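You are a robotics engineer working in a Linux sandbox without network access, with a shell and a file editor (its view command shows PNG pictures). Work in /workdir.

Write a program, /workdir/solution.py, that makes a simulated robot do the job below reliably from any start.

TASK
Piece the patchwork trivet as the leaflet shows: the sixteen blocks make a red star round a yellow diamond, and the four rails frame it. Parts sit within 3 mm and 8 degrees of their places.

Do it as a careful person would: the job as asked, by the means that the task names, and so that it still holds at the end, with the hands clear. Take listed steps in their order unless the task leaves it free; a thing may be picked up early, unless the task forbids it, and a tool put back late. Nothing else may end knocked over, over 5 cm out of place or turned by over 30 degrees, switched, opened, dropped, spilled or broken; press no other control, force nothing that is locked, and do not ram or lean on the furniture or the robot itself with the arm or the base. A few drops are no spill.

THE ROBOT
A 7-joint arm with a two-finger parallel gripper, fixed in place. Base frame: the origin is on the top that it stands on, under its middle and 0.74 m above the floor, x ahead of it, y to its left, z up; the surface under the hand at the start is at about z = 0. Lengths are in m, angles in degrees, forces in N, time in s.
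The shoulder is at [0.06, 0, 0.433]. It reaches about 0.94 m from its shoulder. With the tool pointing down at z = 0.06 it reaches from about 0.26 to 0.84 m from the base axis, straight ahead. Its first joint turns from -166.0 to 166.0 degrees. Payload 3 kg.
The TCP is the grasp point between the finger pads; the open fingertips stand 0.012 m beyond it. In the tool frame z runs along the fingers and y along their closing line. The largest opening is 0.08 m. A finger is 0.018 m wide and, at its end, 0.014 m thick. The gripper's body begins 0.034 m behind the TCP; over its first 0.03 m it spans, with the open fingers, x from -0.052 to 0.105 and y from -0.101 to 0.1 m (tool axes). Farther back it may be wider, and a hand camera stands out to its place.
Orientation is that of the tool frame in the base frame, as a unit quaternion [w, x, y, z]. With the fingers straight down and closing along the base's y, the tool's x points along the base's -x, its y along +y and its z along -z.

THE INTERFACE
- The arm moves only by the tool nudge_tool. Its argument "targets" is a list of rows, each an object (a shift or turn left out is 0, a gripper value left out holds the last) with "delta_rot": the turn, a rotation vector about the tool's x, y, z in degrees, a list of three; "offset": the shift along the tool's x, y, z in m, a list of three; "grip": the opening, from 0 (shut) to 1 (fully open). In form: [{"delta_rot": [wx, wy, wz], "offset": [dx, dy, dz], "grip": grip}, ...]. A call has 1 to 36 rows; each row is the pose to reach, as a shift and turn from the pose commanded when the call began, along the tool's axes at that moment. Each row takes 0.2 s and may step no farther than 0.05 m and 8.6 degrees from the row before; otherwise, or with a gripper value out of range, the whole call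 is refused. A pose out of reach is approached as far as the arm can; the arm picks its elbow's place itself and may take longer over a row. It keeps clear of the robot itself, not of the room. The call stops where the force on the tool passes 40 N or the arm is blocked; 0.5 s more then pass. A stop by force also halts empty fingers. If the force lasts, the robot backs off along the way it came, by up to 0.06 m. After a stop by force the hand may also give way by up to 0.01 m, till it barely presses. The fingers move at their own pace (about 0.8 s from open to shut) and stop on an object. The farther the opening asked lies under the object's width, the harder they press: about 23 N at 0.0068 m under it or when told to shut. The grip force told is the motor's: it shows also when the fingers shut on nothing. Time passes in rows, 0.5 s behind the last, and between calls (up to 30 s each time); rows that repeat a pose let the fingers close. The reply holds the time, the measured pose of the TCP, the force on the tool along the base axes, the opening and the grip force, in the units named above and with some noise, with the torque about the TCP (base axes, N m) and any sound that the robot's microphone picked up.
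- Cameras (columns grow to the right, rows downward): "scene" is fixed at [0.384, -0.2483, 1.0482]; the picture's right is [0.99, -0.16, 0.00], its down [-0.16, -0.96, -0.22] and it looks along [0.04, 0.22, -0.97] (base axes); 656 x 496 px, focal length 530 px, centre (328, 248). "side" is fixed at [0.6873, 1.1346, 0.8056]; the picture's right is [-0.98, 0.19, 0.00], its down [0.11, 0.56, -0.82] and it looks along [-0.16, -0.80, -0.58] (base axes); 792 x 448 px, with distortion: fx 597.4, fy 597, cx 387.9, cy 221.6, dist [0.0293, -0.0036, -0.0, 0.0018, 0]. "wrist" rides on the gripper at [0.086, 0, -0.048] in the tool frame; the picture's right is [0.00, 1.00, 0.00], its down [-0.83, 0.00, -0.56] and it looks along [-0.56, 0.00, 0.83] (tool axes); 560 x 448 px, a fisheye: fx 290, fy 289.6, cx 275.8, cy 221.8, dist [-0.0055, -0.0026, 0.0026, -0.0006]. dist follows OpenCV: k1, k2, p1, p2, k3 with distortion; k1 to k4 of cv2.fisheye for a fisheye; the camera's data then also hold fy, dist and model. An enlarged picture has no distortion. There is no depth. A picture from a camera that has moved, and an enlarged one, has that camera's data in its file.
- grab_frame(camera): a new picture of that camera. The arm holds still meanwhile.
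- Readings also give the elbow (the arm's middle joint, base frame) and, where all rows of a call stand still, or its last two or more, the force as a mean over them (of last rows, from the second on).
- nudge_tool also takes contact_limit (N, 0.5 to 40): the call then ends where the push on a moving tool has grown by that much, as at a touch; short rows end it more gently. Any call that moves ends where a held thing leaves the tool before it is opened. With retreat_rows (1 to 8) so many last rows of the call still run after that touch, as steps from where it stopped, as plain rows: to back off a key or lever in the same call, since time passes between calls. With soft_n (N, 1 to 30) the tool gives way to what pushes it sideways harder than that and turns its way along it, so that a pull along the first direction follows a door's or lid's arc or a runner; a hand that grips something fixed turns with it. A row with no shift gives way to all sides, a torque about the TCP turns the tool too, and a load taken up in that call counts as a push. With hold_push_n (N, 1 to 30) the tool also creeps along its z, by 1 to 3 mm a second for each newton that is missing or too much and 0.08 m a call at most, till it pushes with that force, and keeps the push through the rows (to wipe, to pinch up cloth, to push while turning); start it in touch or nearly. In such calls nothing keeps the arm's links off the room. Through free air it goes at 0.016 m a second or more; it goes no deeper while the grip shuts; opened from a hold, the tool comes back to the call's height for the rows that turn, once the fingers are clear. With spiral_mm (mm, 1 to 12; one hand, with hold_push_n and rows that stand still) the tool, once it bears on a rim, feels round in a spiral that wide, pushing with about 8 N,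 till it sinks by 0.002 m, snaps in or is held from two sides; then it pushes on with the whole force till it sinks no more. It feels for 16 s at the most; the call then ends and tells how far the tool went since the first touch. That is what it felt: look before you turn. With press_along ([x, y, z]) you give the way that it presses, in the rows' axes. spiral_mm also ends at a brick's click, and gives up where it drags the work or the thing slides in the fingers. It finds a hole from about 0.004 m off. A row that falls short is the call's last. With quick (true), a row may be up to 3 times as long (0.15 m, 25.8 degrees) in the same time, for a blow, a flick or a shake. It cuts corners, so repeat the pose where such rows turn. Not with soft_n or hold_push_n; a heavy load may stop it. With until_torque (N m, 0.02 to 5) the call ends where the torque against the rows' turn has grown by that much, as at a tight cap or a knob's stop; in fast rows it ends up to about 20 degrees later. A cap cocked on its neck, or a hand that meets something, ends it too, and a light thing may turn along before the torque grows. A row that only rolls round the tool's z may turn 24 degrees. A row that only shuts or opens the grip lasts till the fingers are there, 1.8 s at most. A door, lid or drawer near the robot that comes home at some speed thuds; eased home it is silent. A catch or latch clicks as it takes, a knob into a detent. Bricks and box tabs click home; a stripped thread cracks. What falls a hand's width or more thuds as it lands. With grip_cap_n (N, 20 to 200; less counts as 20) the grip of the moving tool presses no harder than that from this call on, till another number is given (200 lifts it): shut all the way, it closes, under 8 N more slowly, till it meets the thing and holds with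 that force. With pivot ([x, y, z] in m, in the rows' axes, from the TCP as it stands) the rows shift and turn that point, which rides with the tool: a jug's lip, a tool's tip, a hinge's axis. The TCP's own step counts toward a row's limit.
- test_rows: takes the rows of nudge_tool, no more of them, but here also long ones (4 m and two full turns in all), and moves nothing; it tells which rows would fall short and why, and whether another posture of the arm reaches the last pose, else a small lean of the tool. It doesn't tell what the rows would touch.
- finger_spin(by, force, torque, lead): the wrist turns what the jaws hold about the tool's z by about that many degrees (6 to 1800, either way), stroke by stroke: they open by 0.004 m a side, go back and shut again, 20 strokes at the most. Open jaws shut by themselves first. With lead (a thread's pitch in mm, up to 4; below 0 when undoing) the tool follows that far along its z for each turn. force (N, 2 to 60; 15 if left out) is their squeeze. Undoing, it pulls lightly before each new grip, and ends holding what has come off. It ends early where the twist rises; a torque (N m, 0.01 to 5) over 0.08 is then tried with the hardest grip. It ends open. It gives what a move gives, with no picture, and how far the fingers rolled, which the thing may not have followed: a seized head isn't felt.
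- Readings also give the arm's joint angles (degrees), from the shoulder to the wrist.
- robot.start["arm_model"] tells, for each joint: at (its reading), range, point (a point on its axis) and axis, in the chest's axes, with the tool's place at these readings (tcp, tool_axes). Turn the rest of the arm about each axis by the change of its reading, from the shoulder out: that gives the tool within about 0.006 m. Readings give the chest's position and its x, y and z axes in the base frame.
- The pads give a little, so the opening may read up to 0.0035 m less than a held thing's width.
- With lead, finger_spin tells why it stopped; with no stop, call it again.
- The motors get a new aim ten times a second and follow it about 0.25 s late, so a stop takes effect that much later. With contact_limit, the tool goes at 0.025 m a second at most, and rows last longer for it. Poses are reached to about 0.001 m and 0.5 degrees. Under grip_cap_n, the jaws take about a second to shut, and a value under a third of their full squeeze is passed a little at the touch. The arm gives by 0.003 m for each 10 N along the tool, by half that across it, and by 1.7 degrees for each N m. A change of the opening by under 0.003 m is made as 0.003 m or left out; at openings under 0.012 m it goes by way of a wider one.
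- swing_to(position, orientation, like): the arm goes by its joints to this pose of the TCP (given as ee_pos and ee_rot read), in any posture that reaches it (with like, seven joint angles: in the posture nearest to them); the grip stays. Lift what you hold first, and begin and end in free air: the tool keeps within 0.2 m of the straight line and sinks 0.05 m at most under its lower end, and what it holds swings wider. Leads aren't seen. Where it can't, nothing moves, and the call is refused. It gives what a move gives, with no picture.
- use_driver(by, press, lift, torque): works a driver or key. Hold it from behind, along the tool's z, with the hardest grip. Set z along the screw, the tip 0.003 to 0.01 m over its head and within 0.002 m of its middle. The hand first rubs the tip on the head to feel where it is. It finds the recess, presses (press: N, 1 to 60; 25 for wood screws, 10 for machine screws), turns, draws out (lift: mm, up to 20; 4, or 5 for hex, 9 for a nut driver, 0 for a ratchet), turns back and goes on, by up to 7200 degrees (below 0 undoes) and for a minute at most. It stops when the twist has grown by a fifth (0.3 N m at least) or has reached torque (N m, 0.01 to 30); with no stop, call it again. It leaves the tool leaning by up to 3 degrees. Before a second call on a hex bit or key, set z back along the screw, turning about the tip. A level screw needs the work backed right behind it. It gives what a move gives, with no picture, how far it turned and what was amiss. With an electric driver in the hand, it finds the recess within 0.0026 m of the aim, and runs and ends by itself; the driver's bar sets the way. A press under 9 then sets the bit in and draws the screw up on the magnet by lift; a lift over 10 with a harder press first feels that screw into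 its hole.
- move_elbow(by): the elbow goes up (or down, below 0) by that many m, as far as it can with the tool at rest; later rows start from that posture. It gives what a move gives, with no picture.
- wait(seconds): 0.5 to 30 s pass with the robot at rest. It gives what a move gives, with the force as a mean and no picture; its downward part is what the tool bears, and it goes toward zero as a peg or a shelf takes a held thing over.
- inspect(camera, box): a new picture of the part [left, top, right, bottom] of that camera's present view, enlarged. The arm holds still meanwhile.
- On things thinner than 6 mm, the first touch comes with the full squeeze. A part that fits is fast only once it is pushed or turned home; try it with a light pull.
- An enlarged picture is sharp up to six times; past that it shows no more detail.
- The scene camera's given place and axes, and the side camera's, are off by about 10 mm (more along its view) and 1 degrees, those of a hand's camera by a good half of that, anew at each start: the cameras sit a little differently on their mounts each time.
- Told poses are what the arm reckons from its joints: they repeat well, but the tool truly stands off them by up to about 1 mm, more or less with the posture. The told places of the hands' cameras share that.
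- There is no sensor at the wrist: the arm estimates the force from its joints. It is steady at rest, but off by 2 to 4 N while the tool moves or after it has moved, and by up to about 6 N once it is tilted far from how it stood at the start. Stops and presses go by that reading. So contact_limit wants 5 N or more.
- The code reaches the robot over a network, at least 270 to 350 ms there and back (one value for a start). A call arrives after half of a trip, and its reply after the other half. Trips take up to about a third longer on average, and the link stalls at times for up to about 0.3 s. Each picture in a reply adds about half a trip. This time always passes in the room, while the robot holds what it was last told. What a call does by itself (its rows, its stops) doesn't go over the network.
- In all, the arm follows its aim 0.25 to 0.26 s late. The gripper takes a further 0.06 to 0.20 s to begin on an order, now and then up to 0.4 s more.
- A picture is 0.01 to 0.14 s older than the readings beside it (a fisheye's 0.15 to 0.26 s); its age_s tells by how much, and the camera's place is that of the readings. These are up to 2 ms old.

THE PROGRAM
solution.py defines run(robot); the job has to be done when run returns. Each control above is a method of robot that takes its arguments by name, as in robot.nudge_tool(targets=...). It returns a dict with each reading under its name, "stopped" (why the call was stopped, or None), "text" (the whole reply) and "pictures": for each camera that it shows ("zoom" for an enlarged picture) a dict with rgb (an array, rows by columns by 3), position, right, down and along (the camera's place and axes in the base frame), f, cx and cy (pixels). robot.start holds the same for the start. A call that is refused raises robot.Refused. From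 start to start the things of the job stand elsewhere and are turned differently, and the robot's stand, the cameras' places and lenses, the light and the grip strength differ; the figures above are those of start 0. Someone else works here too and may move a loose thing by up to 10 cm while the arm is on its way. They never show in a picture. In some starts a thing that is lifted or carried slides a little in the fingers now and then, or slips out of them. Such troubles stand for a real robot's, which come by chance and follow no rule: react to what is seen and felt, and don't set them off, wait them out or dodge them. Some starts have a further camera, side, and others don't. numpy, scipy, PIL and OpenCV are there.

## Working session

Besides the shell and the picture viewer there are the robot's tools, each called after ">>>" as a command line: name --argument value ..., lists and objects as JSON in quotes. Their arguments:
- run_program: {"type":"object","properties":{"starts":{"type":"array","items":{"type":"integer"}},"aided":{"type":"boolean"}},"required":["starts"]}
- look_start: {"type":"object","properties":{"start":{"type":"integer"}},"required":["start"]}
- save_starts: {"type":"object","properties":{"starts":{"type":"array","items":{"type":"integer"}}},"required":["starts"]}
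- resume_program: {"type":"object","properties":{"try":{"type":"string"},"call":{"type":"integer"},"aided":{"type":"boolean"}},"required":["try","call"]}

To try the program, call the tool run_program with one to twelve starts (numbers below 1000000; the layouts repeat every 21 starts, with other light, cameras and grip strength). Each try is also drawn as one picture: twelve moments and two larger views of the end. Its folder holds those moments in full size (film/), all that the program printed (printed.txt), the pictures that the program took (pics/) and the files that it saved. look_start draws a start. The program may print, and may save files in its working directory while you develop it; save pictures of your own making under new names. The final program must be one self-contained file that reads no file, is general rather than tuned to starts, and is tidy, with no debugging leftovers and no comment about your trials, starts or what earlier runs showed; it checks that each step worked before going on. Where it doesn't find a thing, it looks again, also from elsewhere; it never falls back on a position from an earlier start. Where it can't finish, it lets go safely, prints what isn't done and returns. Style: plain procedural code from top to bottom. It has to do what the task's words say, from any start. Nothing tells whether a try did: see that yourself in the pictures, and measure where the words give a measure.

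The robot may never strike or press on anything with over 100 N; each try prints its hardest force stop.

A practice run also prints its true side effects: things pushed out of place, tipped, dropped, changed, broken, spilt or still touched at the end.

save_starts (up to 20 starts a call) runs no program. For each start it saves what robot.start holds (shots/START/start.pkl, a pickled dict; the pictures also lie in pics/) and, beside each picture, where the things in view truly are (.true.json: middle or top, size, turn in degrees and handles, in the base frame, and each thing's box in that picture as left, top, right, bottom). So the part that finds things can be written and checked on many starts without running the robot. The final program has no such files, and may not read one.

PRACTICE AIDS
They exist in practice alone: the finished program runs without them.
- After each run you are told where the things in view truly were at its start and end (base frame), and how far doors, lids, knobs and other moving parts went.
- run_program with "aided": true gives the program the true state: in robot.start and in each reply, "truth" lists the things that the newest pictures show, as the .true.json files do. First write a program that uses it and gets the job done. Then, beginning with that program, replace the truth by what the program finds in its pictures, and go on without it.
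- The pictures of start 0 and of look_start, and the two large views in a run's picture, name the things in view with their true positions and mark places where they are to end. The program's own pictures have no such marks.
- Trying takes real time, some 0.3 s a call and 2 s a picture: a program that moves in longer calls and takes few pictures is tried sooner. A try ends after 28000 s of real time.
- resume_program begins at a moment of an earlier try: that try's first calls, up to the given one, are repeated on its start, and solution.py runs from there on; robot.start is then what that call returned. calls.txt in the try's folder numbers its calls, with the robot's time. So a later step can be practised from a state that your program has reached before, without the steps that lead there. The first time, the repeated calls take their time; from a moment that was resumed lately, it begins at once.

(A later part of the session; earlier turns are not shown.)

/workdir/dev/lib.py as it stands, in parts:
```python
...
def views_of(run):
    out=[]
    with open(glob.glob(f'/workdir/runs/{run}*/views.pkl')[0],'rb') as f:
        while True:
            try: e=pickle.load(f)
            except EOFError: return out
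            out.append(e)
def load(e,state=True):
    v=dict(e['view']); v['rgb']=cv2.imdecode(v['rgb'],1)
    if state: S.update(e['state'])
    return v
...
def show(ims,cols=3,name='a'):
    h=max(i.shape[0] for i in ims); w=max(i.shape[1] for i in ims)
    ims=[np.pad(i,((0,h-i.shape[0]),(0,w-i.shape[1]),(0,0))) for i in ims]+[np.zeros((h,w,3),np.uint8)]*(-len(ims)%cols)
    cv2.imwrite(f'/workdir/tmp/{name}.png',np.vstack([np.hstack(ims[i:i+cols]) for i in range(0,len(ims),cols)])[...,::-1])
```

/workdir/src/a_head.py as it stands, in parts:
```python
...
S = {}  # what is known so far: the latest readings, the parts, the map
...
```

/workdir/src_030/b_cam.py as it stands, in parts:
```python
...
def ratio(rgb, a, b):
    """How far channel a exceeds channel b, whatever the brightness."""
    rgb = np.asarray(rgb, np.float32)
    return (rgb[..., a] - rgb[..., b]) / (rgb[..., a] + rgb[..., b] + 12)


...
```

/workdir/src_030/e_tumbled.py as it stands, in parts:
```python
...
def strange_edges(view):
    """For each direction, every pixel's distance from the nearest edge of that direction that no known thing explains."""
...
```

>>> run_program --starts '[137,140,155,126,145,146]'

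```text
start 137: the program ran to its end; ended at 3817 s after 2436 calls; force stops 0; side effects: none; picture: runs/031_start137/film.png
truly, at the start (base frame, m): trivet backboard middle [0.483, 0.061, 0.013], turned -137.0 degrees; cream quilt block middle [0.822, 0.278, 0.015], turned 135.0 degrees; red and cream quilt block middle [0.68, 0.405, 0.015], turned 85.0 degrees; red and cream quilt block middle [0.745, 0.353, 0.015], turned 109.0 degrees; cream quilt block middle [0.603, 0.217, 0.015], turned -132.0 degrees; red and cream quilt block middle [0.783, 0.182, 0.015], turned -32.0 degrees; blue and yellow quilt block middle [0.321, -0.067, 0.015], turned -42.0 degrees; blue and yellow quilt block middle [0.867, 0.222, 0.015], turned 50.0 degrees; red and cream quilt block middle [0.644, 0.268, 0.015], turned 113.0 degrees; red and cream quilt block middle [0.716, 0.224, 0.015], turned 42.0 degrees; blue and yellow quilt block middle [0.393, -0.098, 0.015], turned 143.0 degrees; blue and yellow quilt block middle [0.268, -0.014, 0.015], turned -42.0 degrees; red and cream quilt block middle [0.709, 0.111, 0.015], turned 136.0 degrees; cream quilt block middle [0.411, -0.171, 0.015], turned -52.0 degrees; red and cream quilt block middle [0.632, 0.148, 0.015], turned 17.0 degrees; red and cream quilt block middle [0.451, 0.454, 0.007], turned 15.0 degrees
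truly, at the end (base frame, m): trivet backboard middle [0.484, 0.061, 0.013], turned -137.0 degrees; cream quilt block middle [0.386, 0.064, 0.018], turned -46.0 degrees; red and cream quilt block middle [0.519, 0.125, 0.018], turned -47.0 degrees; red and cream quilt block middle [0.418, 0.031, 0.018], turned -136.0 degrees; cream quilt block middle [0.48, -0.037, 0.018], turned 133.0 degrees; red and cream quilt block middle [0.55, 0.092, 0.018], turned 42.0 degrees; blue and yellow quilt block middle [0.483, 0.029, 0.018], turned 44.0 degrees; blue and yellow quilt block middle [0.452, 0.062, 0.018], turned -47.0 degrees; red and cream quilt block middle [0.42, 0.096, 0.018], turned 43.0 degrees; red and cream quilt block middle [0.514, -0.005, 0.018], turned -47.0 degrees; blue and yellow quilt block middle [0.516, 0.06, 0.018], turned 133.0 degrees; blue and yellow quilt block middle [0.485, 0.094, 0.018], turned -137.0 degrees; red and cream quilt block middle [0.548, 0.027, 0.018], turned -137.0 degrees; cream quilt block middle [0.487, 0.158, 0.018], turned 43.0 degrees; red and cream quilt block middle [0.453, 0.128, 0.018], turned 133.0 degrees; red and cream quilt block middle [0.449, -0.003, 0.018], turned 134.0 degrees
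pped on purpose
Trouble with a red part: dropped on purpose
Trouble with a red part: dropped on purpose
Trouble with a cream part: dropped on purpose
Trouble with a red part: dropped on purpose
Trouble with a blue part: dropped on purpose
Trouble with a red part: dropped on purpose
Trouble with a blue part: dropped on purpose
Trouble with a red part: dropped on purpose
Trouble with a cream part: dropped on purpose
Trouble with a rail part: dropped on purpose
Trouble with a rail part: dropped on purpose
Trouble with a rail part: no such part can be reached
Trouble with a rail part: no such part can be reached
Trouble with a rail part: no such part can be reached
Trouble with a rail part: no such part can be reached
Trouble with a rail part: no such part can be reached
Trouble with a rail part: no such part can be reached
Trouble with a rail part: no such part can be reached
Trouble with a rail part: no such part can be reached
Trouble with a rail part: no such part can be reached
Trouble with a rail part: no such part can be reached
Trouble with a rail part: no such part can be reached
Trouble with a rail part: no such part can be reached
Trouble with a rail part: no such part can be reached
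Trouble with a rail part: no such part can be reached
Trouble with a rail part: no such part can be reached
Trouble with a rail part: no such part can be reached
Trouble with a rail part: no such part can be reached
Trouble with a rail part: no such part can be reached
Trouble with a rail part: no such part can be reached
Trouble with a rail part: no such part can be reached
Trouble with a rail part: no such part can be reached
Trouble with a rail part: no such part can be reached
Trouble with a rail part: no such part can be reached
Trouble with a rail part: no such part can be reached
Trouble with a rail part: no such part can be reached
Trouble with a rail part: no such part can be reached
Trouble with a rail part: no such part can be reached
Trouble with a rail part: no such part can be reached
Trouble with a rail part: no such part can be reached
Trouble with a rail part: no such part can be reached
Trouble with a rail part: no such part can be reached
Trouble with a rail part: no such part can be reached
Trouble with a rail part: no such part can be reached
Trouble with a rail part: no such part can be reached
Trouble with a rail part: no such part can be reached
Trouble with a rail part: no such part can be reached
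Not done: no part at seats 19 (rail), 20 (rail)

start 140: the program ran to its end; ended at 6717 s after 3718 calls; force stops 0; side effects: none; picture: runs/031_start140/film.png
truly, at the start (base frame, m): trivet backboard middle [0.403, -0.021, 0.013], turned -135.0 degrees; cream quilt block middle [0.705, 0.214, 0.015], turned 134.0 degrees; red and cream quilt block middle [0.299, 0.32, 0.007], turned -32.0 degrees; red and cream quilt block middle [0.652, 0.267, 0.015], turned 135.0 degrees; cream quilt block middle [0.532, 0.147, 0.015], turned -132.0 degrees; red and cream quilt block middle [0.722, 0.068, 0.015], turned 116.0 degrees; blue and yellow quilt block middle [0.229, -0.129, 0.015], turned -42.0 degrees; blue and yellow quilt block middle [0.746, 0.169, 0.015], turned -51.0 degrees; red and cream quilt block middle [0.592, 0.207, 0.015], turned 46.0 degrees; red and cream quilt block middle [0.645, 0.154, 0.015], turned 42.0 degrees; blue and yellow quilt block middle [0.282, -0.182, 0.015], turned 45.0 degrees; blue and yellow quilt block middle [0.197, -0.067, 0.015], turned 61.0 degrees; red and cream quilt block middle [0.607, 0.002, 0.015], turned 134.0 degrees; cream quilt block middle [0.46, -0.178, 0.007], turned -137.0 degrees; red and cream quilt block middle [0.585, 0.094, 0.015], turned -137.0 degrees; red and cream quilt block middle [0.469, 0.182, 0.015], turned -23.0 degrees
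truly, at the end (base frame, m): trivet backboard middle [0.404, -0.021, 0.013], turned -135.0 degrees; cream quilt block middle [0.306, -0.021, 0.018], turned -44.0 degrees; red and cream quilt block middle [0.371, 0.044, 0.018], turned 135.0 degrees; red and cream quilt block middle [0.436, 0.044, 0.018], turned -45.0 degrees; cream quilt block middle [0.404, 0.076, 0.018], turned 45.0 degrees; red and cream quilt block middle [0.338, 0.012, 0.018], turned 45.0 degrees; blue and yellow quilt block middle [0.372, -0.021, 0.018], turned -46.0 degrees; blue and yellow quilt block middle [0.404, 0.012, 0.018], turned -135.0 degrees; red and cream quilt block middle [0.436, -0.087, 0.018], turned -44.0 degrees; red and cream quilt block middle [0.469, 0.012, 0.018], turned 45.0 degrees; blue and yellow quilt block middle [0.404, -0.054, 0.018], turned 47.0 degrees; blue and yellow quilt block middle [0.436, -0.022, 0.018], turned 136.0 degrees; red and cream quilt block middle [0.371, -0.087, 0.018], turned 135.0 degrees; cream quilt block middle [0.501, -0.021, 0.018], turned -45.0 degrees; red and cream quilt block middle [0.338, -0.054, 0.018], turned -134.0 degrees; red and cream quilt block middle [0.469, -0.054, 0.018], turned -134.0 degrees
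Trouble with a cream part: dropped on purpose
Trouble with a red part: dropped on purpose
Trouble with a red part: dropped on purpose
Trouble with a red part: it slipped out of the fingers
Trouble with a cream part: dropped on purpose
Trouble with a red part: dropped on purpose
Trouble with a blue part: dropped on purpose
Trouble with a blue part: dropped on purpose
Trouble with a blue part: it slipped out of the fingers
Trouble with a blue part: it slipped out of the fingers
Trouble with a red part: dropped on purpose
Trouble with a red part: dropped on purpose
Trouble with a blue part: dropped on purpose
Trouble with a blue part: it slipped out of the fingers
Trouble with a blue part: it slipped out of the fingers
Trouble with a red part: dropped on purpose
Trouble with a cream part: dropped on purpose
Trouble with a red part: it slipped out of the fingers
Trouble with a red part: it slipped out of the fingers
Trouble with a rail part: dropped on purpose
Trouble with a rail part: dropped on purpose
Trouble with a rail part: no such part is to be seen
Trouble with a rail part: no such part is to be seen
Trouble with a rail part: no such part is to be seen
Trouble with a rail part: no such part is to be seen
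Trouble with a rail part: no such part is to be seen
Trouble with a rail part: no such part is to be seen
Trouble with a rail part: no such part is to be seen
Trouble with a rail part: no such part is to be seen
Trouble with a rail part: no such part is to be seen
Trouble with a rail part: no such part is to be seen
Trouble with a rail part: no such part is to be seen
Trouble with a rail part: no such part is to be seen
Not done: no part at seats 18 (rail)

start 155: the program crashed; ended at 351 s after 209 calls; force stops 0; side effects: none; picture: runs/031_start155/film.png
truly, at the start (base frame, m): trivet backboard middle [0.501, 0.016, 0.013], turned 144.0 degrees; cream quilt block middle [0.776, 0.284, 0.015], turned 134.0 degrees; red and cream quilt block middle [0.415, 0.394, 0.007], turned 74.0 degrees; red and cream quilt block middle [0.723, 0.337, 0.015], turned 135.0 degrees; cream quilt block middle [0.569, 0.212, 0.015], turned 20.0 degrees; red and cream quilt block middle [0.769, 0.171, 0.015], turned -44.0 degrees; blue and yellow quilt block middle [0.304, -0.082, 0.015], turned -43.0 degrees; blue and yellow quilt block middle [0.854, 0.247, 0.015], turned -55.0 degrees; red and cream quilt block middle [0.648, 0.313, 0.015], turned -77.0 degrees; red and cream quilt block middle [0.716, 0.224, 0.015], turned 42.0 degrees; blue and yellow quilt block middle [0.356, -0.136, 0.015], turned 44.0 degrees; blue and yellow quilt block middle [0.252, -0.028, 0.015], turned -43.0 degrees; red and cream quilt block middle [0.709, 0.111, 0.015], turned 136.0 degrees; cream quilt block middle [0.435, -0.195, 0.015], turned -129.0 degrees; red and cream quilt block middle [0.656, 0.164, 0.015], turned -137.0 degrees; red and cream quilt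 block middle [0.608, 0.38, 0.015], turned -60.0 degrees
truly, at the end (base frame, m): trivet backboard middle [0.501, 0.016, 0.013], turned 144.0 degrees; cream quilt block middle [0.776, 0.284, 0.015], turned 134.0 degrees; red and cream quilt block middle [0.415, 0.394, 0.007], turned 74.0 degrees; red and cream quilt block middle [0.723, 0.337, 0.015], turned 135.0 degrees; cream quilt block middle [0.598, 0.031, 0.018], turned 57.0 degrees; red and cream quilt block middle [0.769, 0.171, 0.015], turned -44.0 degrees; blue and yellow quilt block middle [0.304, -0.082, 0.015], turned -43.0 degrees; blue and yellow quilt block middle [0.854, 0.247, 0.015], turned -55.0 degrees; red and cream quilt block middle [0.649, 0.313, 0.015], turned -77.0 degrees; red and cream quilt block middle [0.716, 0.224, 0.015], turned 42.0 degrees; blue and yellow quilt block middle [0.356, -0.136, 0.015], turned 44.0 degrees; blue and yellow quilt block middle [0.401, 0.192, 0.007], turned -60.0 degrees; red and cream quilt block middle [0.57, -0.006, 0.018], turned -125.0 degrees; cream quilt block middle [0.435, -0.195, 0.015], turned -129.0 degrees; red and cream quilt block middle [0.537, -0.051, 0.022], turned -22.0 degrees; red and cream quilt block middle [0.608, 0.38, 0.015], turned -60.0 degrees
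Trouble with a cream part: dropped on purpose
Trouble with a red part: dropped on purpose
Trouble with a red part: dropped on purpose
Traceback (most recent call last):
  File "solution.py", line 2286, in run
    try: _run(robot)
         ~~~~^^^^^^^
  File "solution.py", line 2199, in run
    if fill_all(S["seats"][:16]):
       ~~~~~~~~^^^^^^^^^^^^^^^^^
  File "solution.py", line 2177, in fill_all
    fill(seat)
    ~~~~^^^^^^
  File "solution.py", line 2239, in g
    try: r = f(*a, **k)
             ~^^^^^^^^^
  File "solution.py", line 2134, in fill
    recover()
    ~~~~~~~^^
  File "solution.py", line 2239, in g
    try: r = f(*a, **k)
             ~^^^^^^^^^
  File "solution.py", line 2096, in recover
    return search_near(S["hand"][:3, 3], kind)
  File "solution.py", line 2239, in g
    try: r = f(*a, **k)
             ~^^^^^^^^^
  File "solution.py", line 1511, in search_near
    sightings = [part for view in views for part in find_parts(view, point, 0.2)]
                                                    ~~~~~~~~~~^^^^^^^^^^^^^^^^^^
  File "solution.py", line 775, in find_parts
    guesses = [name_block(view, T) for T in block_shapes(view, plane, half)]
                                            ~~~~~~~~~~~~^^^^^^^^^^^^^^^^^^^
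  File "solution.py", line 658, in block_shapes
    tips = tips.reshape(3, 2)
           ^^^^^^^^^^^^
AttributeError: 'NoneType' object has no attribute 'reshape'

start 126: the program ran to its end; ended at 5435 s after 2967 calls; force stops 1, the hardest at 40 N; side effects: none; picture: runs/031_start126/film.png
truly, at the start (base frame, m): trivet backboard middle [0.421, 0.043, 0.013], turned 52.0 degrees; cream quilt block middle [0.741, 0.249, 0.015], turned 134.0 degrees; red and cream quilt block middle [0.431, 0.301, 0.007], turned -129.0 degrees; red and cream quilt block middle [0.688, 0.302, 0.015], turned 135.0 degrees; cream quilt block middle [0.567, 0.182, 0.015], turned -132.0 degrees; red and cream quilt block middle [0.734, 0.136, 0.015], turned -44.0 degrees; blue and yellow quilt block middle [0.283, -0.102, 0.015], turned -42.0 degrees; blue and yellow quilt block middle [0.794, 0.196, 0.015], turned 133.0 degrees; red and cream quilt block middle [0.628, 0.242, 0.015], turned 46.0 degrees; red and cream quilt block middle [0.681, 0.189, 0.015], turned 42.0 degrees; blue and yellow quilt block middle [0.336, -0.155, 0.015], turned 45.0 degrees; blue and yellow quilt block middle [0.23, -0.049, 0.015], turned -42.0 degrees; red and cream quilt block middle [0.684, 0.048, 0.015], turned -76.0 degrees; cream quilt block middle [0.437, -0.196, 0.013], turned -41.0 degrees; red and cream quilt block middle [0.612, -0.018, 0.007], turned -19.0 degrees; red and cream quilt block middle [0.487, 0.389, 0.007], turned 9.0 degrees
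truly, at the end (base frame, m): trivet backboard middle [0.421, 0.043, 0.013], turned 52.0 degrees; cream quilt block middle [0.408, 0.139, 0.018], turned 142.0 degrees; red and cream quilt block middle [0.49, 0.019, 0.018], turned -127.0 degrees; red and cream quilt block middle [0.353, 0.067, 0.018], turned 52.0 degrees; cream quilt block middle [0.434, -0.054, 0.018], turned 142.0 degrees; red and cream quilt block middle [0.361, 0.002, 0.018], turned -129.0 degrees; blue and yellow quilt block middle [0.389, 0.039, 0.018], turned -37.0 degrees; blue and yellow quilt block middle [0.417, 0.075, 0.018], turned -128.0 degrees; red and cream quilt block middle [0.461, -0.017, 0.018], turned -37.0 degrees; red and cream quilt block middle [0.482, 0.083, 0.018], turned 53.0 degrees; blue and yellow quilt block middle [0.454, 0.047, 0.018], turned 143.0 degrees; blue and yellow quilt block middle [0.426, 0.011, 0.018], turned 53.0 degrees; red and cream quilt block middle [0.397, -0.026, 0.018], turned 143.0 degrees; cream quilt block middle [0.518, 0.055, 0.018], turned 53.0 degrees; red and cream quilt block middle [0.445, 0.112, 0.018], turned -37.0 degrees; red and cream quilt block middle [0.381, 0.103, 0.018], turned 142.0 degrees
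Trouble with a cream part: dropped on purpose
Trouble with a red part: dropped on purpose
Trouble with a red part: it slipped out of the fingers
Trouble with a red part: it slipped out of the fingers
Trouble with a cream part: dropped on purpose
Trouble with a red part: dropped on purpose
Trouble with a red part: dropped on purpose
Trouble with a blue part: dropped on purpose
Trouble with a cream part: dropped on purpose
Trouble with a red part: dropped on purpose
Trouble with a red part: dropped on purpose
Trouble with a cream part: dropped on purpose
Trouble with a rail part: dropped on purpose
Trouble with a rail part: dropped on purpose
Trouble with a rail part: no such part is to be seen
Trouble with a rail part: no such part is to be seen
Trouble with a rail part: no such part is to be seen
Trouble with a rail part: no such part is to be seen
Trouble with a rail part: no such part is to be seen
Trouble with a rail part: no such part is to be seen
Trouble with a rail part: no such part is to be seen
Trouble with a rail part: no such part is to be seen
Trouble with a rail part: no such part is to be seen
Trouble with a rail part: no such part is to be seen
Trouble with a rail part: no such part is to be seen
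Trouble with a rail part: no such part is to be seen
Trouble with a rail part: no such part is to be seen
Trouble with a rail part: no such part is to be seen
Trouble with a rail part: no such part is to be seen
Trouble with a rail part: no such part is to be seen
Trouble with a rail part: no such part is to be seen
Trouble with a rail part: no such part is to be seen
Not done: no part at seats 20 (rail)

start 145: the program ran to its end; ended at 3203 s after 1974 calls; force stops 0; side effects: none; picture: runs/031_start145/film.png
truly, at the start (base frame, m): trivet backboard middle [0.394, -0.056, 0.013], turned 41.0 degrees; cream quilt block middle [0.67, 0.178, 0.015], turned 134.0 degrees; red and cream quilt block middle [0.512, 0.403, 0.007], turned 4.0 degrees; red and cream quilt block middle [0.632, 0.247, 0.015], turned -108.0 degrees; cream quilt block middle [0.497, 0.111, 0.015], turned -132.0 degrees; red and cream quilt block middle [0.686, 0.059, 0.015], turned -121.0 degrees; blue and yellow quilt block middle [0.217, -0.189, 0.015], turned -128.0 degrees; blue and yellow quilt block middle [0.723, 0.125, 0.015], turned 133.0 degrees; red and cream quilt block middle [0.582, 0.192, 0.015], turned 173.0 degrees; red and cream quilt block middle [0.609, 0.09, 0.015], turned 48.0 degrees; blue and yellow quilt block middle [0.265, -0.226, 0.015], turned 45.0 degrees; blue and yellow quilt block middle [0.189, -0.11, 0.015], turned -35.0 degrees; red and cream quilt block middle [0.603, 0.005, 0.015], turned 136.0 degrees; cream quilt block middle [0.318, -0.279, 0.015], turned 135.0 degrees; red and cream quilt block middle [0.55, 0.058, 0.015], turned -137.0 degrees; red and cream quilt block middle [0.409, 0.352, 0.007], turned 32.0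 degrees
truly, at the end (base frame, m): trivet backboard middle [0.393, -0.056, 0.013], turned 41.0 degrees; cream quilt block middle [0.399, 0.042, 0.018], turned 41.0 degrees; red and cream quilt block middle [0.364, 0.011, 0.018], turned 131.0 degrees; red and cream quilt block middle [0.331, -0.019, 0.018], turned 41.0 degrees; cream quilt block middle [0.492, -0.062, 0.018], turned -49.0 degrees; red and cream quilt block middle [0.327, -0.083, 0.018], turned -138.0 degrees; blue and yellow quilt block middle [0.361, -0.054, 0.018], turned -48.0 degrees; blue and yellow quilt block middle [0.395, -0.024, 0.018], turned -138.0 degrees; red and cream quilt block middle [0.461, -0.027, 0.018], turned 41.0 degrees; red and cream quilt block middle [0.422, -0.122, 0.018], turned -49.0 degrees; blue and yellow quilt block middle [0.391, -0.088, 0.018], turned 42.0 degrees; blue and yellow quilt block middle [0.425, -0.058, 0.018], turned 131.0 degrees; red and cream quilt block middle [0.456, -0.092, 0.018], turned -139.0 degrees; cream quilt block middle [0.296, -0.049, 0.018], turned -49.0 degrees; red and cream quilt block middle [0.43, 0.007, 0.018], turned -49.0 degrees; red and cream quilt block middle [0.357, -0.119, 0.018], turned 131.0 degrees
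Trouble with a cream part: it slipped out of the fingers
Trouble with a cream part: dropped on purpose
Trouble with a red part: it slipped out of the fingers
Trouble with a red part: dropped on purpose
Trouble with a cream part: dropped on purpose
Trouble with a red part: dropped on purpose
Trouble with a blue part: it slipped out of the fingers
Trouble with a blue part: dropped on purpose
Trouble with a red part: dropped on purpose
Trouble with a red part: it slipped out of the fingers
Trouble with a red part: it slipped out of the fingers
Trouble with a blue part: it slipped out of the fingers
Trouble with a blue part: it slipped out of the fingers
Trouble with a cream part: dropped on purpose
Trouble with a rail part: dropped on purpose
Trouble with a rail part: no such part can be reached
Trouble with a rail part: no such part can be reached
Trouble with a rail part: no such part can be reached
Trouble with a rail part: no such part can be reached
Trouble with a rail part: no such part can be reached
Trouble with a rail part: no such part can be reached
Trouble with a rail part: no such part can be reached
Trouble with a rail part: no such part can be reached
Trouble with a rail part: no such part can be reached
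Trouble with a rail part: no such part can be reached
Trouble with a rail part: no such part can be reached
Trouble with a rail part: no such part can be reached
Trouble with a rail part: no such part can be reached
Trouble with a rail part: no such part can be reached
Trouble with a rail part: no such part can be reached
Trouble with a rail part: no such part can be reached
Trouble with a rail part: no such part can be reached
Trouble with a rail part: no such part can be reached
Not done: no part at seats 20 (rail)

start 146: the program ran to its end; ended at 2633 s after 1629 calls; force stops 0; side effects: none; picture: runs/031_start146/film.png
truly, at the start (base frame, m): trivet backboard middle [0.312, 0.314, 0.013], turned -84.0 degrees; cream quilt block middle [0.348, 0.7, 0.015], turned 179.0 degrees; red and cream quilt block middle [0.091, 0.637, 0.007], turned 97.0 degrees; red and cream quilt block middle [0.273, 0.7, 0.015], turned -180.0 degrees; cream quilt block middle [0.273, 0.53, 0.015], turned -87.0 degrees; red and cream quilt block middle [0.45, 0.604, 0.015], turned -73.0 degrees; blue and yellow quilt block middle [0.245, 0.125, 0.015], turned 3.0 degrees; blue and yellow quilt block middle [0.445, 0.703, 0.015], turned 73.0 degrees; red and cream quilt block middle [0.273, 0.615, 0.015], turned 91.0 degrees; red and cream quilt block middle [0.348, 0.615, 0.015], turned 87.0 degrees; blue and yellow quilt block middle [0.322, 0.147, 0.015], turned 99.0 degrees; blue and yellow quilt block middle [0.17, 0.125, 0.015], turned 2.0 degrees; red and cream quilt block middle [0.413, 0.539, 0.015], turned -178.0 degrees; cream quilt block middle [0.395, 0.124, 0.015], turned 180.0 degrees; red and cream quilt block middle [0.341, 0.514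, 0.015], turned 139.0 degrees; red and cream quilt block middle [0.178, 0.72, 0.015], turned 69.0 degrees
truly, at the end (base frame, m): trivet backboard middle [0.301, 0.316, 0.013], turned -83.0 degrees; cream quilt block middle [0.241, 0.24, 0.018], turned 96.0 degrees; red and cream quilt block middle [0.27, 0.382, 0.018], turned 6.0 degrees; red and cream quilt block middle [0.287, 0.245, 0.018], turned -84.0 degrees; cream quilt block middle [0.378, 0.256, 0.018], turned -83.0 degrees; red and cream quilt block middle [0.23, 0.331, 0.018], turned -173.0 degrees; blue and yellow quilt block middle [0.327, 0.297, 0.018], turned 96.0 degrees; blue and yellow quilt block middle [0.275, 0.337, 0.018], turned -84.0 degrees; red and cream quilt block middle [0.316, 0.388, 0.018], turned 97.0 degrees; red and cream quilt block middle [0.333, 0.25, 0.018], turned -171.0 degrees; blue and yellow quilt block middle [0.322, 0.342, 0.018], turned -173.0 degrees; blue and yellow quilt block middle [0.282, 0.291, 0.018], turned 7.0 degrees; red and cream quilt block middle [0.367, 0.348, 0.018], turned -83.0 degrees; cream quilt block middle [0.362, 0.393, 0.018], turned -83.0 degrees; red and cream quilt block middle [0.372, 0.302, 0.018], turned 7.0 degrees; red and cream quilt block middle [0.235, 0.285, 0.018], turned 96.0 degrees
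Trouble with a red part: dropped on purpose
Trouble with a red part: dropped on purpose
Trouble with a cream part: dropped on purpose
Trouble with a red part: dropped on purpose
Trouble with a blue part: dropped on purpose
Trouble with a red part: dropped on purpose
Trouble with a red part: dropped on purpose
Trouble with a red part: dropped on purpose
Trouble with a cream part: dropped on purpose
Trouble with a cream part: dropped on purpose
Trouble with a rail part: dropped on purpose
Trouble with a rail part: dropped on purpose
Trouble with a rail part: no such part can be reached
Trouble with a rail part: no such part can be reached
Trouble with a rail part: no such part can be reached
Trouble with a rail part: no such part can be reached
Trouble with a rail part: no such part can be reached
Trouble with a rail part: no such part can be reached
Trouble with a rail part: no such part can be reached
Trouble with a rail part: no such part can be reached
Trouble with a rail part: no such part can be reached
Trouble with a rail part: no such part can be reached
Trouble with a rail part: no such part can be reached
Trouble with a rail part: no such part can be reached
Trouble with a rail part: no such part can be reached
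Trouble with a rail part: no such part can be reached
Trouble with a rail part: no such part can be reached
Trouble with a rail part: no such part can be reached
Trouble with a rail part: no such part can be reached
Trouble with a rail part: no such part can be reached
Not done: no part at seats 20 (rail)
```

```bash
cd /workdir && for d in runs/031_start{137,140,126,145,146}; do echo "## $d"; awk '/=====.*rail/{f=1} f' $d/out.txt | grep -E "=====|DROP|off seat|fallen_rails|search_near ->|press_home -> [TF]|move_out \(|touch_down|STOPPED|MISS" | cut -c1-170 | awk '{k=$0; sub(/^ *[0-9]+\| *[0-9]+ /,"",k); if(!(k in s)){s[k]=1; print}}' | head -32; done; cat dev/ends.py dev/t41.py
```

```text
## runs/031_start137
1872| 1941 fill ('=========', 16, 'rail')
1897| 1970 off seat (2.3 7.0 37.2 y178.8 t0.1)
1897| 1970 DROP (565.6 -14.9 67.8 y-138.3 t0.1)
1910| 1984 fallen_rails -> []
1910| 1984 search_near -> ('v181', ['rail(587.0 -42.9 15.4 y-139.4 t0.0)'])
1964| 2028 touch_down -> 25.4
1967| 2029 fill ('=========', 17, 'rail')
1997| 2064 off seat (-3.7 1.0 36.8 y-1.6 t0.1)
1997| 2064 DROP (563.5 126.8 67.3 y-48.5 t0.1)
2010| 2080 search_near -> ('v188', ['rail(573.7 157.8 22.0 y-46.6 t0.0)'])
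2076| 2140 touch_down -> 25.5
2080| 2141 fill ('=========', 18, 'rail')
2080| 2141 move_out ('rail', '(570.7 162.3 14.0 y-46.5 t0.0)')
2080| 2141 move_out ('rail', '(588.2 -41.5 16.9 y-139.5 t0.0)')
2122| 2179 move_out ('rail', '(573.6 159.3 22.8 y-46.3 t0.0)')
2122| 2179 move_out ('rail', '(588.1 -41.9 13.3 y-139.6 t0.0)')
2164| 2224 move_out ('rail', '(574.8 158.6 21.3 y-46.6 t0.0)')
2164| 2224 move_out ('rail', '(588.2 -42.1 14.0 y-139.6 t0.0)')
2207| 2273 move_out ('rail', '(573.8 160.3 18.4 y-46.7 t0.0)')
2207| 2273 move_out ('rail', '(588.4 -42.2 13.7 y-139.5 t0.0)')
2251| 2321 move_out ('rail', '(573.8 159.6 21.2 y-46.8 t0.0)')
2251| 2321 move_out ('rail', '(587.7 -42.2 14.0 y-139.4 t0.0)')
2294| 2371 move_out ('rail', '(574.1 160.2 18.2 y-46.7 t0.0)')
2294| 2371 move_out ('rail', '(587.6 -42.9 17.6 y-139.6 t0.0)')
2294| 2371 fill ('=========', 19, 'rail')
2337| 2417 move_out ('rail', '(574.3 159.2 20.3 y-46.8 t0.0)')
2379| 2464 move_out ('rail', '(574.3 160.4 18.3 y-46.7 t0.0)')
2379| 2464 move_out ('rail', '(588.3 -42.3 14.2 y-139.5 t0.0)')
2422| 2513 move_out ('rail', '(574.2 160.3 18.8 y-46.3 t0.0)')
2422| 2513 move_out ('rail', '(587.8 -41.2 17.1 y-139.6 t0.0)')
2465| 2560 move_out ('rail', '(574.4 159.4 20.7 y-46.9 t0.0)')
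2465| 2560 move_out ('rail', '(588.1 -42.0 14.8 y-139.5 t0.0)')
## runs/031_start140
2052| 2186 fill ('=========', 16, 'rail')
2104| 2234 touch_down -> 25.4
2107| 2236 fill ('=========', 17, 'rail')
2128| 2261 off seat (1.5 -0.3 35.9 y-179.6 t0.4)
2128| 2261 DROP (471.3 58.8 67.0 y-44.7 t0.4)
2141| 2277 fallen_rails -> []
2141| 2277 search_near -> ('v213', [])
2175| 2314 sink_swaying -> ('MISS', '(486.9 45.4 44.2 y-45.0 t0.4)', [-1.3, -1.1, 4.0])
2191| 2325 sink_swaying -> ('MISS', '(486.8 45.4 43.9 y-44.9 t0.3)', [0.7, -0.4, -1.4])
2207| 2335 sink_swaying -> ('MISS', '(486.6 45.3 43.9 y-45.0 t0.3)', [-0.1, -1.3, 0.4])
2232| 2363 search_near -> ('v225', [])
2245| 2380 search_near -> ('v230', ['rail(405.5 279.2 17.3 y-150.0 t0.0)'])
2273| 2410 sink_swaying -> ('MISS', '(457.0 73.5 44.3 y135.2 t0.2)', [-1.1, 0.8, 0.5])
2290| 2421 sink_swaying -> ('MISS', '(458.8 73.2 44.5 y134.8 t0.5)', [-3.6, 0.5, 4.0])
2311| 2432 sink_swaying -> ('MISS', '(457.0 73.5 44.2 y134.8 t0.7)', [-0.8, -0.3, -0.8])
2335| 2458 search_near -> ('v242', [])
2367| 2493 sink_swaying -> ('MISS', '(457.4 73.6 44.2 y135.0 t0.5)', [-0.3, 0.0, 0.8])
2385| 2503 sink_swaying -> ('MISS', '(458.4 73.8 43.6 y135.0 t0.8)', [-2.7, -1.9, 3.7])
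2406| 2517 sink_swaying -> ('MISS', '(457.0 73.6 43.6 y135.0 t1.2)', [0.3, 0.7, 0.5])
2429| 2543 search_near -> ('v254', [])
2459| 2575 sink_swaying -> ('MISS', '(455.1 76.2 44.9 y135.0 t0.4)', [-1.5, -0.3, 2.9])
2477| 2586 sink_swaying -> ('MISS', '(455.6 75.8 44.6 y134.9 t0.5)', [0.5, -1.1, -1.4])
2495| 2598 sink_swaying -> ('MISS', '(456.3 75.9 44.4 y135.0 t0.7)', [-1.7, -0.2, 3.2])
2519| 2624 search_near -> ('v266', [])
2550| 2659 sink_swaying -> ('MISS', '(457.2 74.0 44.5 y134.5 t0.3)', [-1.2, 0.3, 2.4])
2572| 2672 sink_swaying -> ('MISS', '(456.5 74.2 44.2 y134.8 t0.7)', [-2.2, 0.0, 2.5])
2591| 2686 sink_swaying -> ('MISS', '(455.8 74.4 44.1 y134.7 t0.6)', [0.3, 0.5, -0.1])
2614| 2711 search_near -> ('v278', [])
2647| 2747 sink_swaying -> ('MISS', '(458.9 72.8 44.7 y135.0 t0.8)', [-1.0, 0.7, 2.0])
2666| 2759 sink_swaying -> ('MISS', '(458.4 73.0 44.5 y135.0 t0.8)', [-0.3, 0.1, -1.2])
2683| 2770 sink_swaying -> ('MISS', '(457.6 71.6 44.2 y135.0 t1.0)', [-0.1, 1.1, 3.1])
2708| 2795 search_near -> ('v290', [])
## runs/031_start126
1593| 1682 fill ('=========', 16, 'rail')
1613| 1706 off seat (0.5 1.5 36.0 y0.2 t0.0)
1613| 1706 DROP (509.0 -12.9 66.4 y-127.7 t0.0)
1630| 1721 fallen_rails -> []
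1630| 1721 search_near -> ('v164', [])
1688| 1768 touch_down -> 25.4
1690| 1769 fill ('=========', 17, 'rail')
1717| 1798 off seat (5.1 -7.3 36.4 y-0.0 t0.1)
1717| 1798 DROP (473.0 123.7 67.1 y142.1 t0.1)
1730| 1813 fallen_rails -> ['(452.9 92.7 38.7 y-36.7 t2.2)']
1730| 1813 search_near -> ('v171', [])
1736| 1819 move_out ('rail', '(452.9 92.7 38.7 y-36.7 t2.2)')
1795| 1877 sink_swaying -> ('MISS', '(472.1 132.4 45.7 y142.0 t0.3)', [-5.1, 0.1, 3.0])
1830| 1898 touch_down -> 25.7
1832| 1900 fill ('=========', 18, 'rail')
1887| 1944 touch_down -> 25.3
1890| 1945 fill ('=========', 19, 'rail')
1950| 2003 search_near -> ('v200', [])
1974| 2039 search_near -> ('v203', [])
1989| 2058 search_near -> ('v206', [])
2009| 2089 search_near -> ('v209', [])
2038| 2131 search_near -> ('v212', [])
2103| 2202 search_near -> ('v231', [])
2125| 2238 search_near -> ('v234', [])
2137| 2257 search_near -> ('v237', [])
2155| 2287 search_near -> ('v240', [])
2180| 2332 search_near -> ('v243', [])
2239| 2405 search_near -> ('v262', [])
2258| 2440 search_near -> ('v265', [])
2272| 2460 search_near -> ('v268', [])
2289| 2490 search_near -> ('v271', [])
2291| 2494 STOPPED the arm was blocked (arm near the robot's body); the commanded pose is now the measured one (204.5 -224.0 218.7 y7.9 t16.6) [-1.2, -2.3, 0.2]
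## runs/031_start145
1941| 2018 fill ('=========', 16, 'rail')
1994| 2065 touch_down -> 25.4
1997| 2066 fill ('=========', 17, 'rail')
2019| 2093 off seat (-1.9 -9.4 36.1 y-0.8 t0.1)
2019| 2093 DROP (457.2 15.7 66.5 y130.6 t0.1)
2032| 2108 fallen_rails -> []
2032| 2108 search_near -> ('v198', [])
2086| 2154 touch_down -> 25.3
2088| 2156 fill ('=========', 18, 'rail')
2141| 2202 fill ('=========', 19, 'rail')
2195| 2264 search_near -> ('v223', [])
2195| 2264 move_out ('rail', '(477.4 44.4 21.3 y-48.5 t0.0)')
2250| 2323 search_near -> ('v242', [])
2250| 2323 move_out ('rail', '(477.9 43.8 22.0 y-48.2 t0.0)')
2290| 2363 move_out ('rail', '(479.0 45.6 17.2 y-47.4 t0.0)')
2348| 2432 fallen_rails -> ['(477.6 43.0 20.0 y-45.5 t4.0)']
2348| 2432 search_near -> ('v277', [])
2348| 2432 move_out ('rail', '(477.6 43.0 20.0 y-45.5 t4.0)')
2388| 2474 move_out ('rail', '(479.2 45.9 17.3 y-47.4 t0.0)')
2443| 2542 search_near -> ('v312', ['rail(478.6 42.4 22.0 y-48.3 t0.0)'])
2443| 2542 move_out ('rail', '(478.6 42.4 22.0 y-48.3 t0.0)')
2485| 2585 move_out ('rail', '(479.0 45.6 19.2 y-47.3 t0.0)')
2531| 2636 move_out ('rail', '(478.5 45.9 16.4 y-47.6 t0.0)')
2574| 2687 move_out ('rail', '(478.7 46.3 16.2 y-48.5 t0.0)')
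2616| 2735 move_out ('rail', '(479.5 45.7 17.3 y-47.6 t0.0)')
2671| 2802 search_near -> ('v397', ['rail(477.9 43.4 22.0 y-48.2 t0.0)'])
2671| 2802 move_out ('rail', '(477.9 43.4 22.0 y-48.2 t0.0)')
2724| 2860 search_near -> ('v416', ['rail(477.7 43.7 22.0 y-48.4 t0.0)'])
2724| 2860 move_out ('rail', '(477.7 43.7 22.0 y-48.4 t0.0)')
2770| 2902 move_out ('rail', '(479.3 46.0 16.6 y-47.3 t0.0)')
2830| 2970 search_near -> ('v453', ['rail(477.5 43.8 21.5 y-48.5 t0.0)'])
2830| 2970 move_out ('rail', '(477.5 43.8 21.5 y-48.5 t0.0)')
## runs/031_start146
1423| 1504 fill ('=========', 16, 'rail')
1501| 1565 off seat (10.3 3.0 36.0 y0.9 t0.1)
1501| 1565 DROP (409.4 329.3 67.1 y-82.1 t0.1)
1515| 1579 fallen_rails -> []
1515| 1579 search_near -> ('v150', ['rail(459.6 336.6 15.1 y-80.3 t0.0)'])
1579| 1631 touch_down -> 25.4
1581| 1632 fill ('=========', 17, 'rail')
1646| 1682 touch_down -> 25.3
1652| 1683 fill ('=========', 18, 'rail')
1677| 1709 off seat (8.9 -8.3 35.8 y0.2 t0.4)
1677| 1709 DROP (208.3 303.3 66.5 y-82.8 t0.4)
1692| 1725 fallen_rails -> ['(208.0 305.8 38.1 y96.5 t1.8)']
1692| 1725 search_near -> ('v160', [])
1698| 1731 move_out ('rail', '(208.0 305.8 38.1 y96.5 t1.8)')
1780| 1799 fill ('=========', 19, 'rail')
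1780| 1799 move_out ('rail', '(457.8 335.4 16.0 y-80.7 t0.0)')
1825| 1835 move_out ('rail', '(460.6 337.0 17.1 y-80.1 t0.0)')
1876| 1882 move_out ('rail', '(460.3 338.1 15.1 y-80.4 t0.0)')
1928| 1929 move_out ('rail', '(460.7 338.6 14.6 y-80.0 t0.0)')
1982| 1976 move_out ('rail', '(460.7 337.6 12.4 y-80.0 t0.0)')
2031| 2023 move_out ('rail', '(460.6 337.2 15.5 y-80.0 t0.0)')
2085| 2073 move_out ('rail', '(460.9 336.5 20.5 y-80.1 t0.0)')
2136| 2122 move_out ('rail', '(460.8 337.0 16.8 y-80.1 t0.0)')
2182| 2171 move_out ('rail', '(460.4 338.0 16.0 y-80.0 t0.0)')
2228| 2219 move_out ('rail', '(460.2 338.2 13.4 y-80.0 t0.0)')
2275| 2267 move_out ('rail', '(460.5 336.7 17.5 y-79.8 t0.0)')
2323| 2317 move_out ('rail', '(460.6 337.6 15.6 y-80.1 t0.0)')
2371| 2369 move_out ('rail', '(460.5 338.0 16.0 y-79.9 t0.0)')
2418| 2419 move_out ('rail', '(460.5 337.8 18.2 y-80.4 t0.0)')
2465| 2470 move_out ('rail', '(460.6 337.9 16.7 y-79.8 t0.0)')
2513| 2518 move_out ('rail', '(460.8 336.9 13.5 y-80.1 t0.0)')
2559| 2567 move_out ('rail', '(460.7 337.5 12.2 y-80.1 t0.0)')
exec(open('/workdir/dev/lib.py').read())
# the last look at the trivet of each run
import os
ims=[]
for d in sorted(sum((glob.glob(f'/workdir/runs/{r}*') for r in sys.argv[1:]),[])):
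    V=views_of(os.path.basename(d)+'/../'+os.path.basename(d)) if 0 else None
    V=[]
    with open(d+'/views.pkl','rb') as f:
        while True:
            try: V.append(pickle.load(f))
            except EOFError: break
    e=[e for e in V if e['by']=='view_from_above'][-1]
    v=load(e)
    im,_=plan_view(v,raised(S['board'],0.012),0.135,0.00075)
    im=np.ascontiguousarray(im[::-1]); cv2.putText(im,os.path.basename(d),(4,14),0,0.5,(255,255,255),1)
    ims.append(im)
show(ims,4)
exec(open('/workdir/dev/lib.py').read())
V=views_of(sys.argv[1])
ims=[]
for n in map(int,sys.argv[2:]):
    v=load(V[n]); print(n,V[n]['by'],v['rgb'].shape,_p(S['board']),[int(s['filled']) for s in S['seats']])
    ims.append(v['rgb'])
show(ims)
```

```bash
cd /workdir && python3 dev/ends.py 031_start137 031_start140 031_start126 031_start145 031_start146 && cp tmp/a.png tmp/b.png; cat > dev/t67.py <<'EOF'
exec(open('/workdir/dev/lib.py').read())
ims=[]
for a in sys.argv[1:]:
    run,ns=a.split(':'); V=views_of(run)
    for n in map(int,ns.split(',')):
        v=load(V[n]); im=cv2.resize(v['rgb'],(600,int(600*v['rgb'].shape[0]/v['rgb'].shape[1]))); cv2.putText(im,f'{run} {n}',(4,16),0,0.6,(255,255,0),2); ims.append(im)
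show(ims)
EOF
python3 dev/t67.py 031_start140:211,212,213 031_start126:162,163,164 031_start145:196,197,198
```

```text
(no output)
```

View /workdir/tmp/a.png

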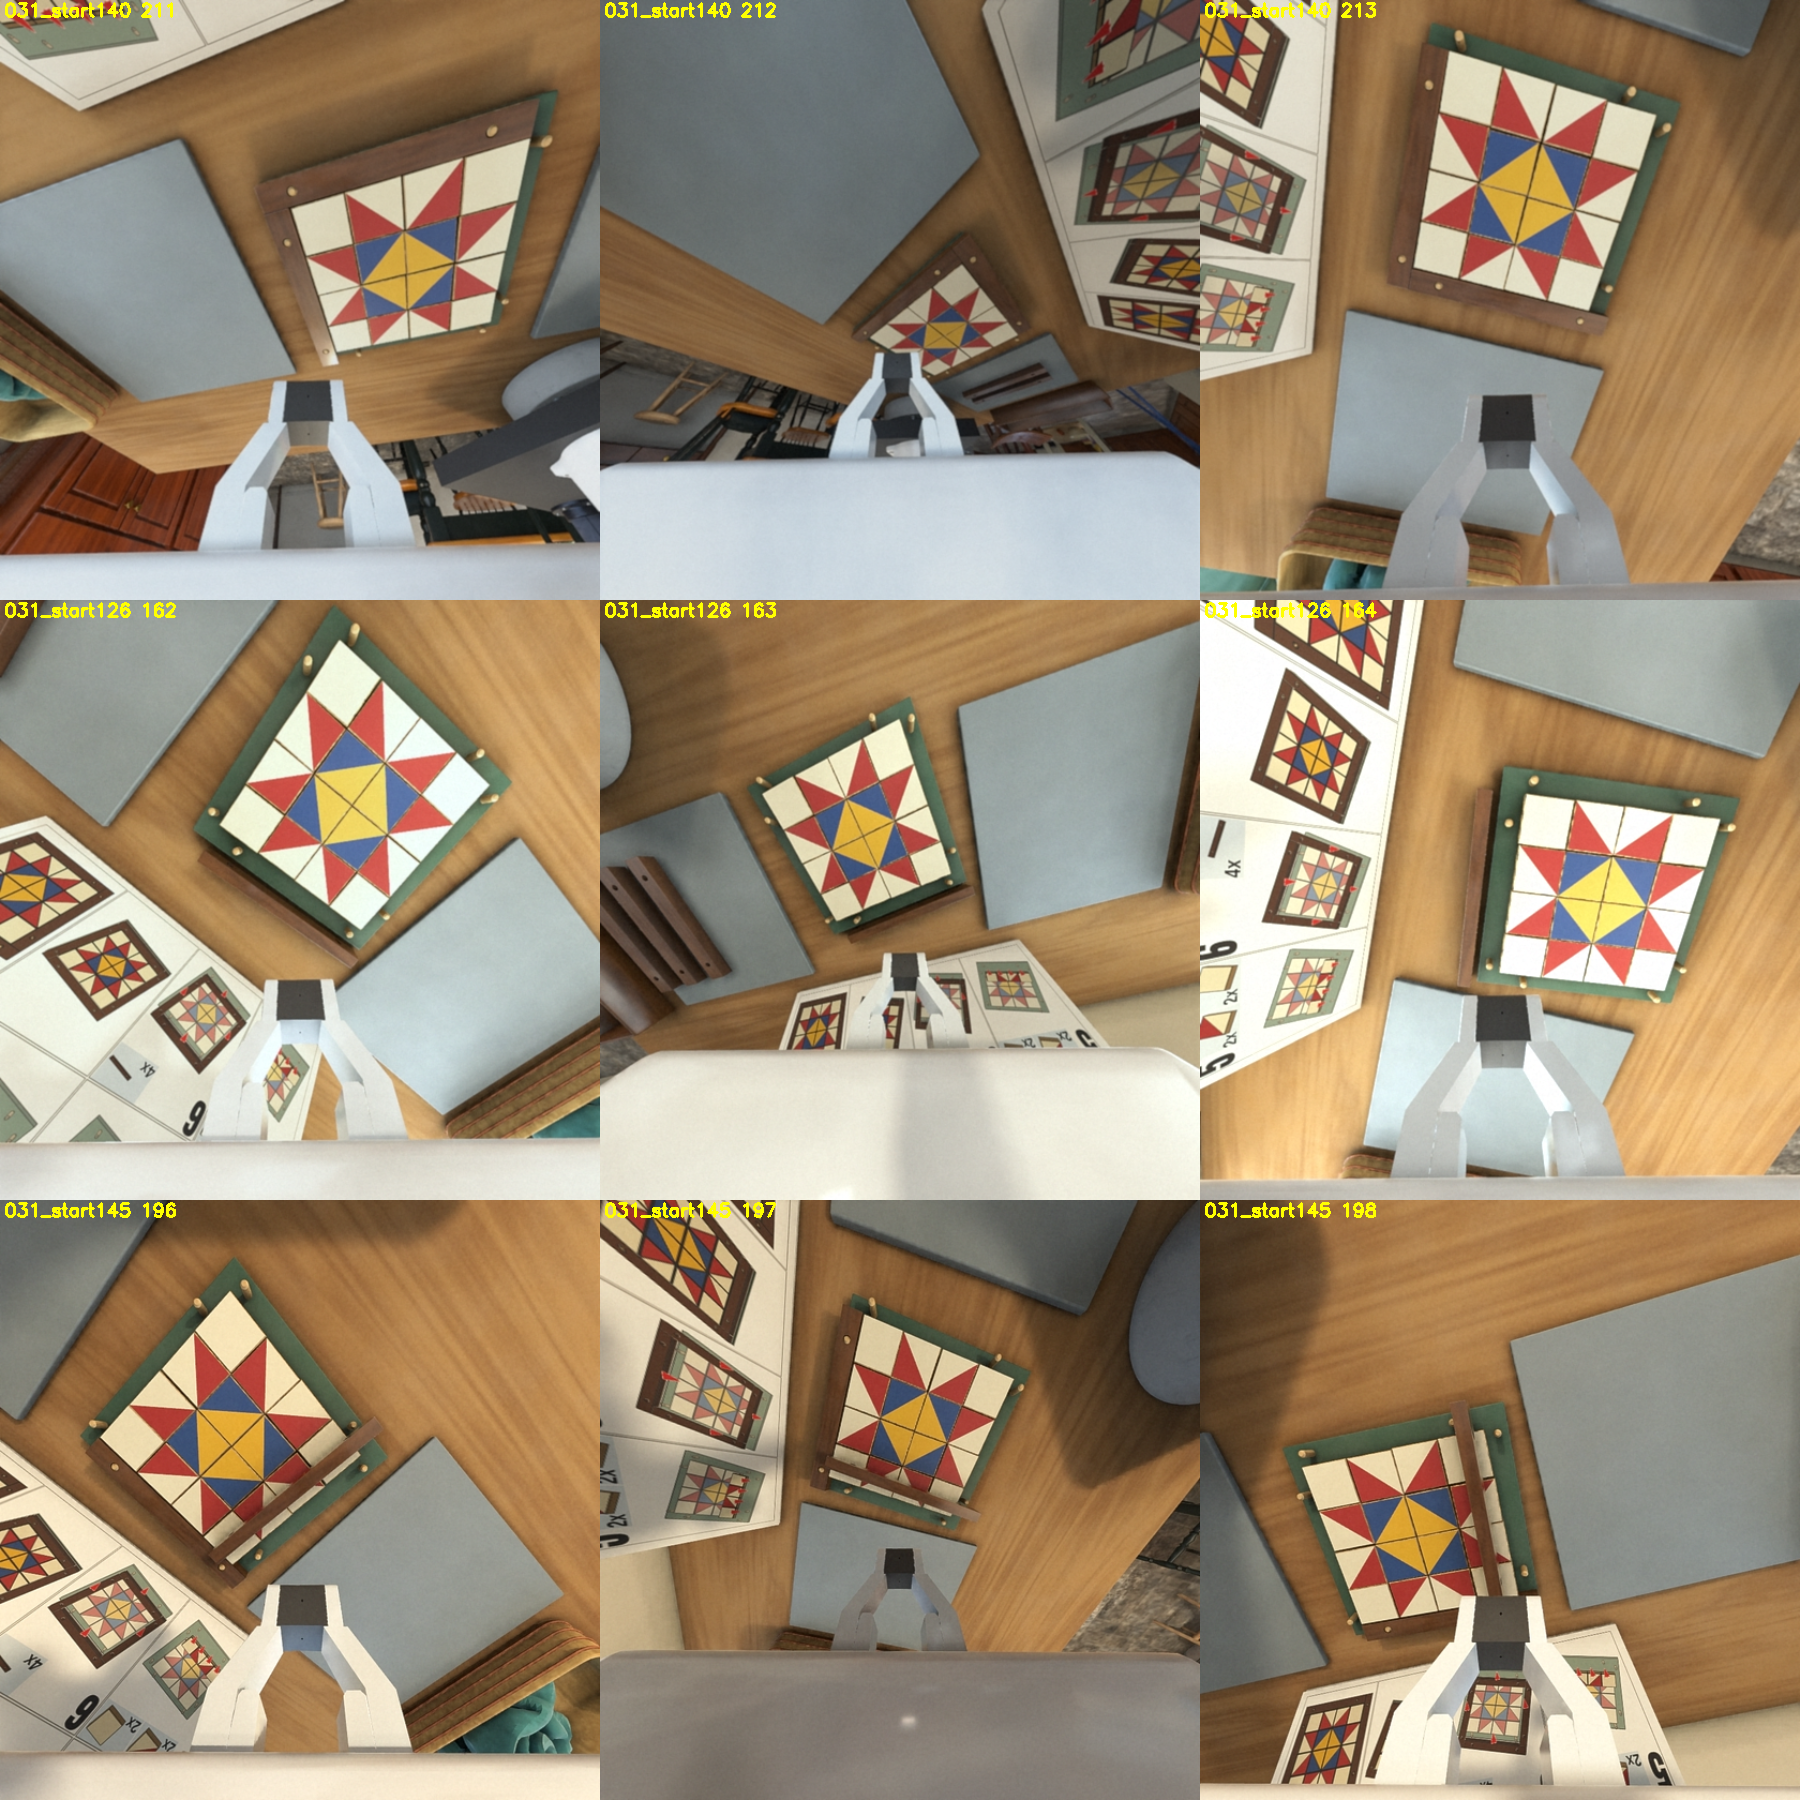

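```bash
cd /workdir && cat > dev/t68.py <<'EOF'
exec(open('/workdir/dev/lib.py').read())
ims=[]
for a in sys.argv[1:]:
    run,ns=a.split(':'); V=views_of(run); S.update(pickle.load(open(glob.glob(f'/workdir/runs/{run}*/S.pkl')[0],'rb')))
    for n in map(int,ns.split(',')):
        v=load(V[n]); rgb=cv2.GaussianBlur(v['rgb'],(0,0),1.0)
        f=np.dstack([np.clip(ratio(rgb,0,1)/.3,0,1),np.clip(ratio(rgb,1,2)/.35,0,1),np.clip(rgb[...,0]/200,0,1)])
        e=strange_edges(v).min(0)==0
        im2=v['rgb'].copy(); im2[e]=(0,255,255)
        g=np.clip((ratio(rgb,0,1)-ratio(rgb,1,2)+.1)/.25,0,1)
        for im in (im2,(f*255).astype(np.uint8),np.dstack([(g*255).astype(np.uint8)]*3)):
            ims.append(cv2.resize(im,(560,int(560*im.shape[0]/im.shape[1])),interpolation=cv2.INTER_AREA))
show(ims)
EOF
python3 dev/t68.py 031_start126:163,164 031_start145:196
```

```text
(no output)
```

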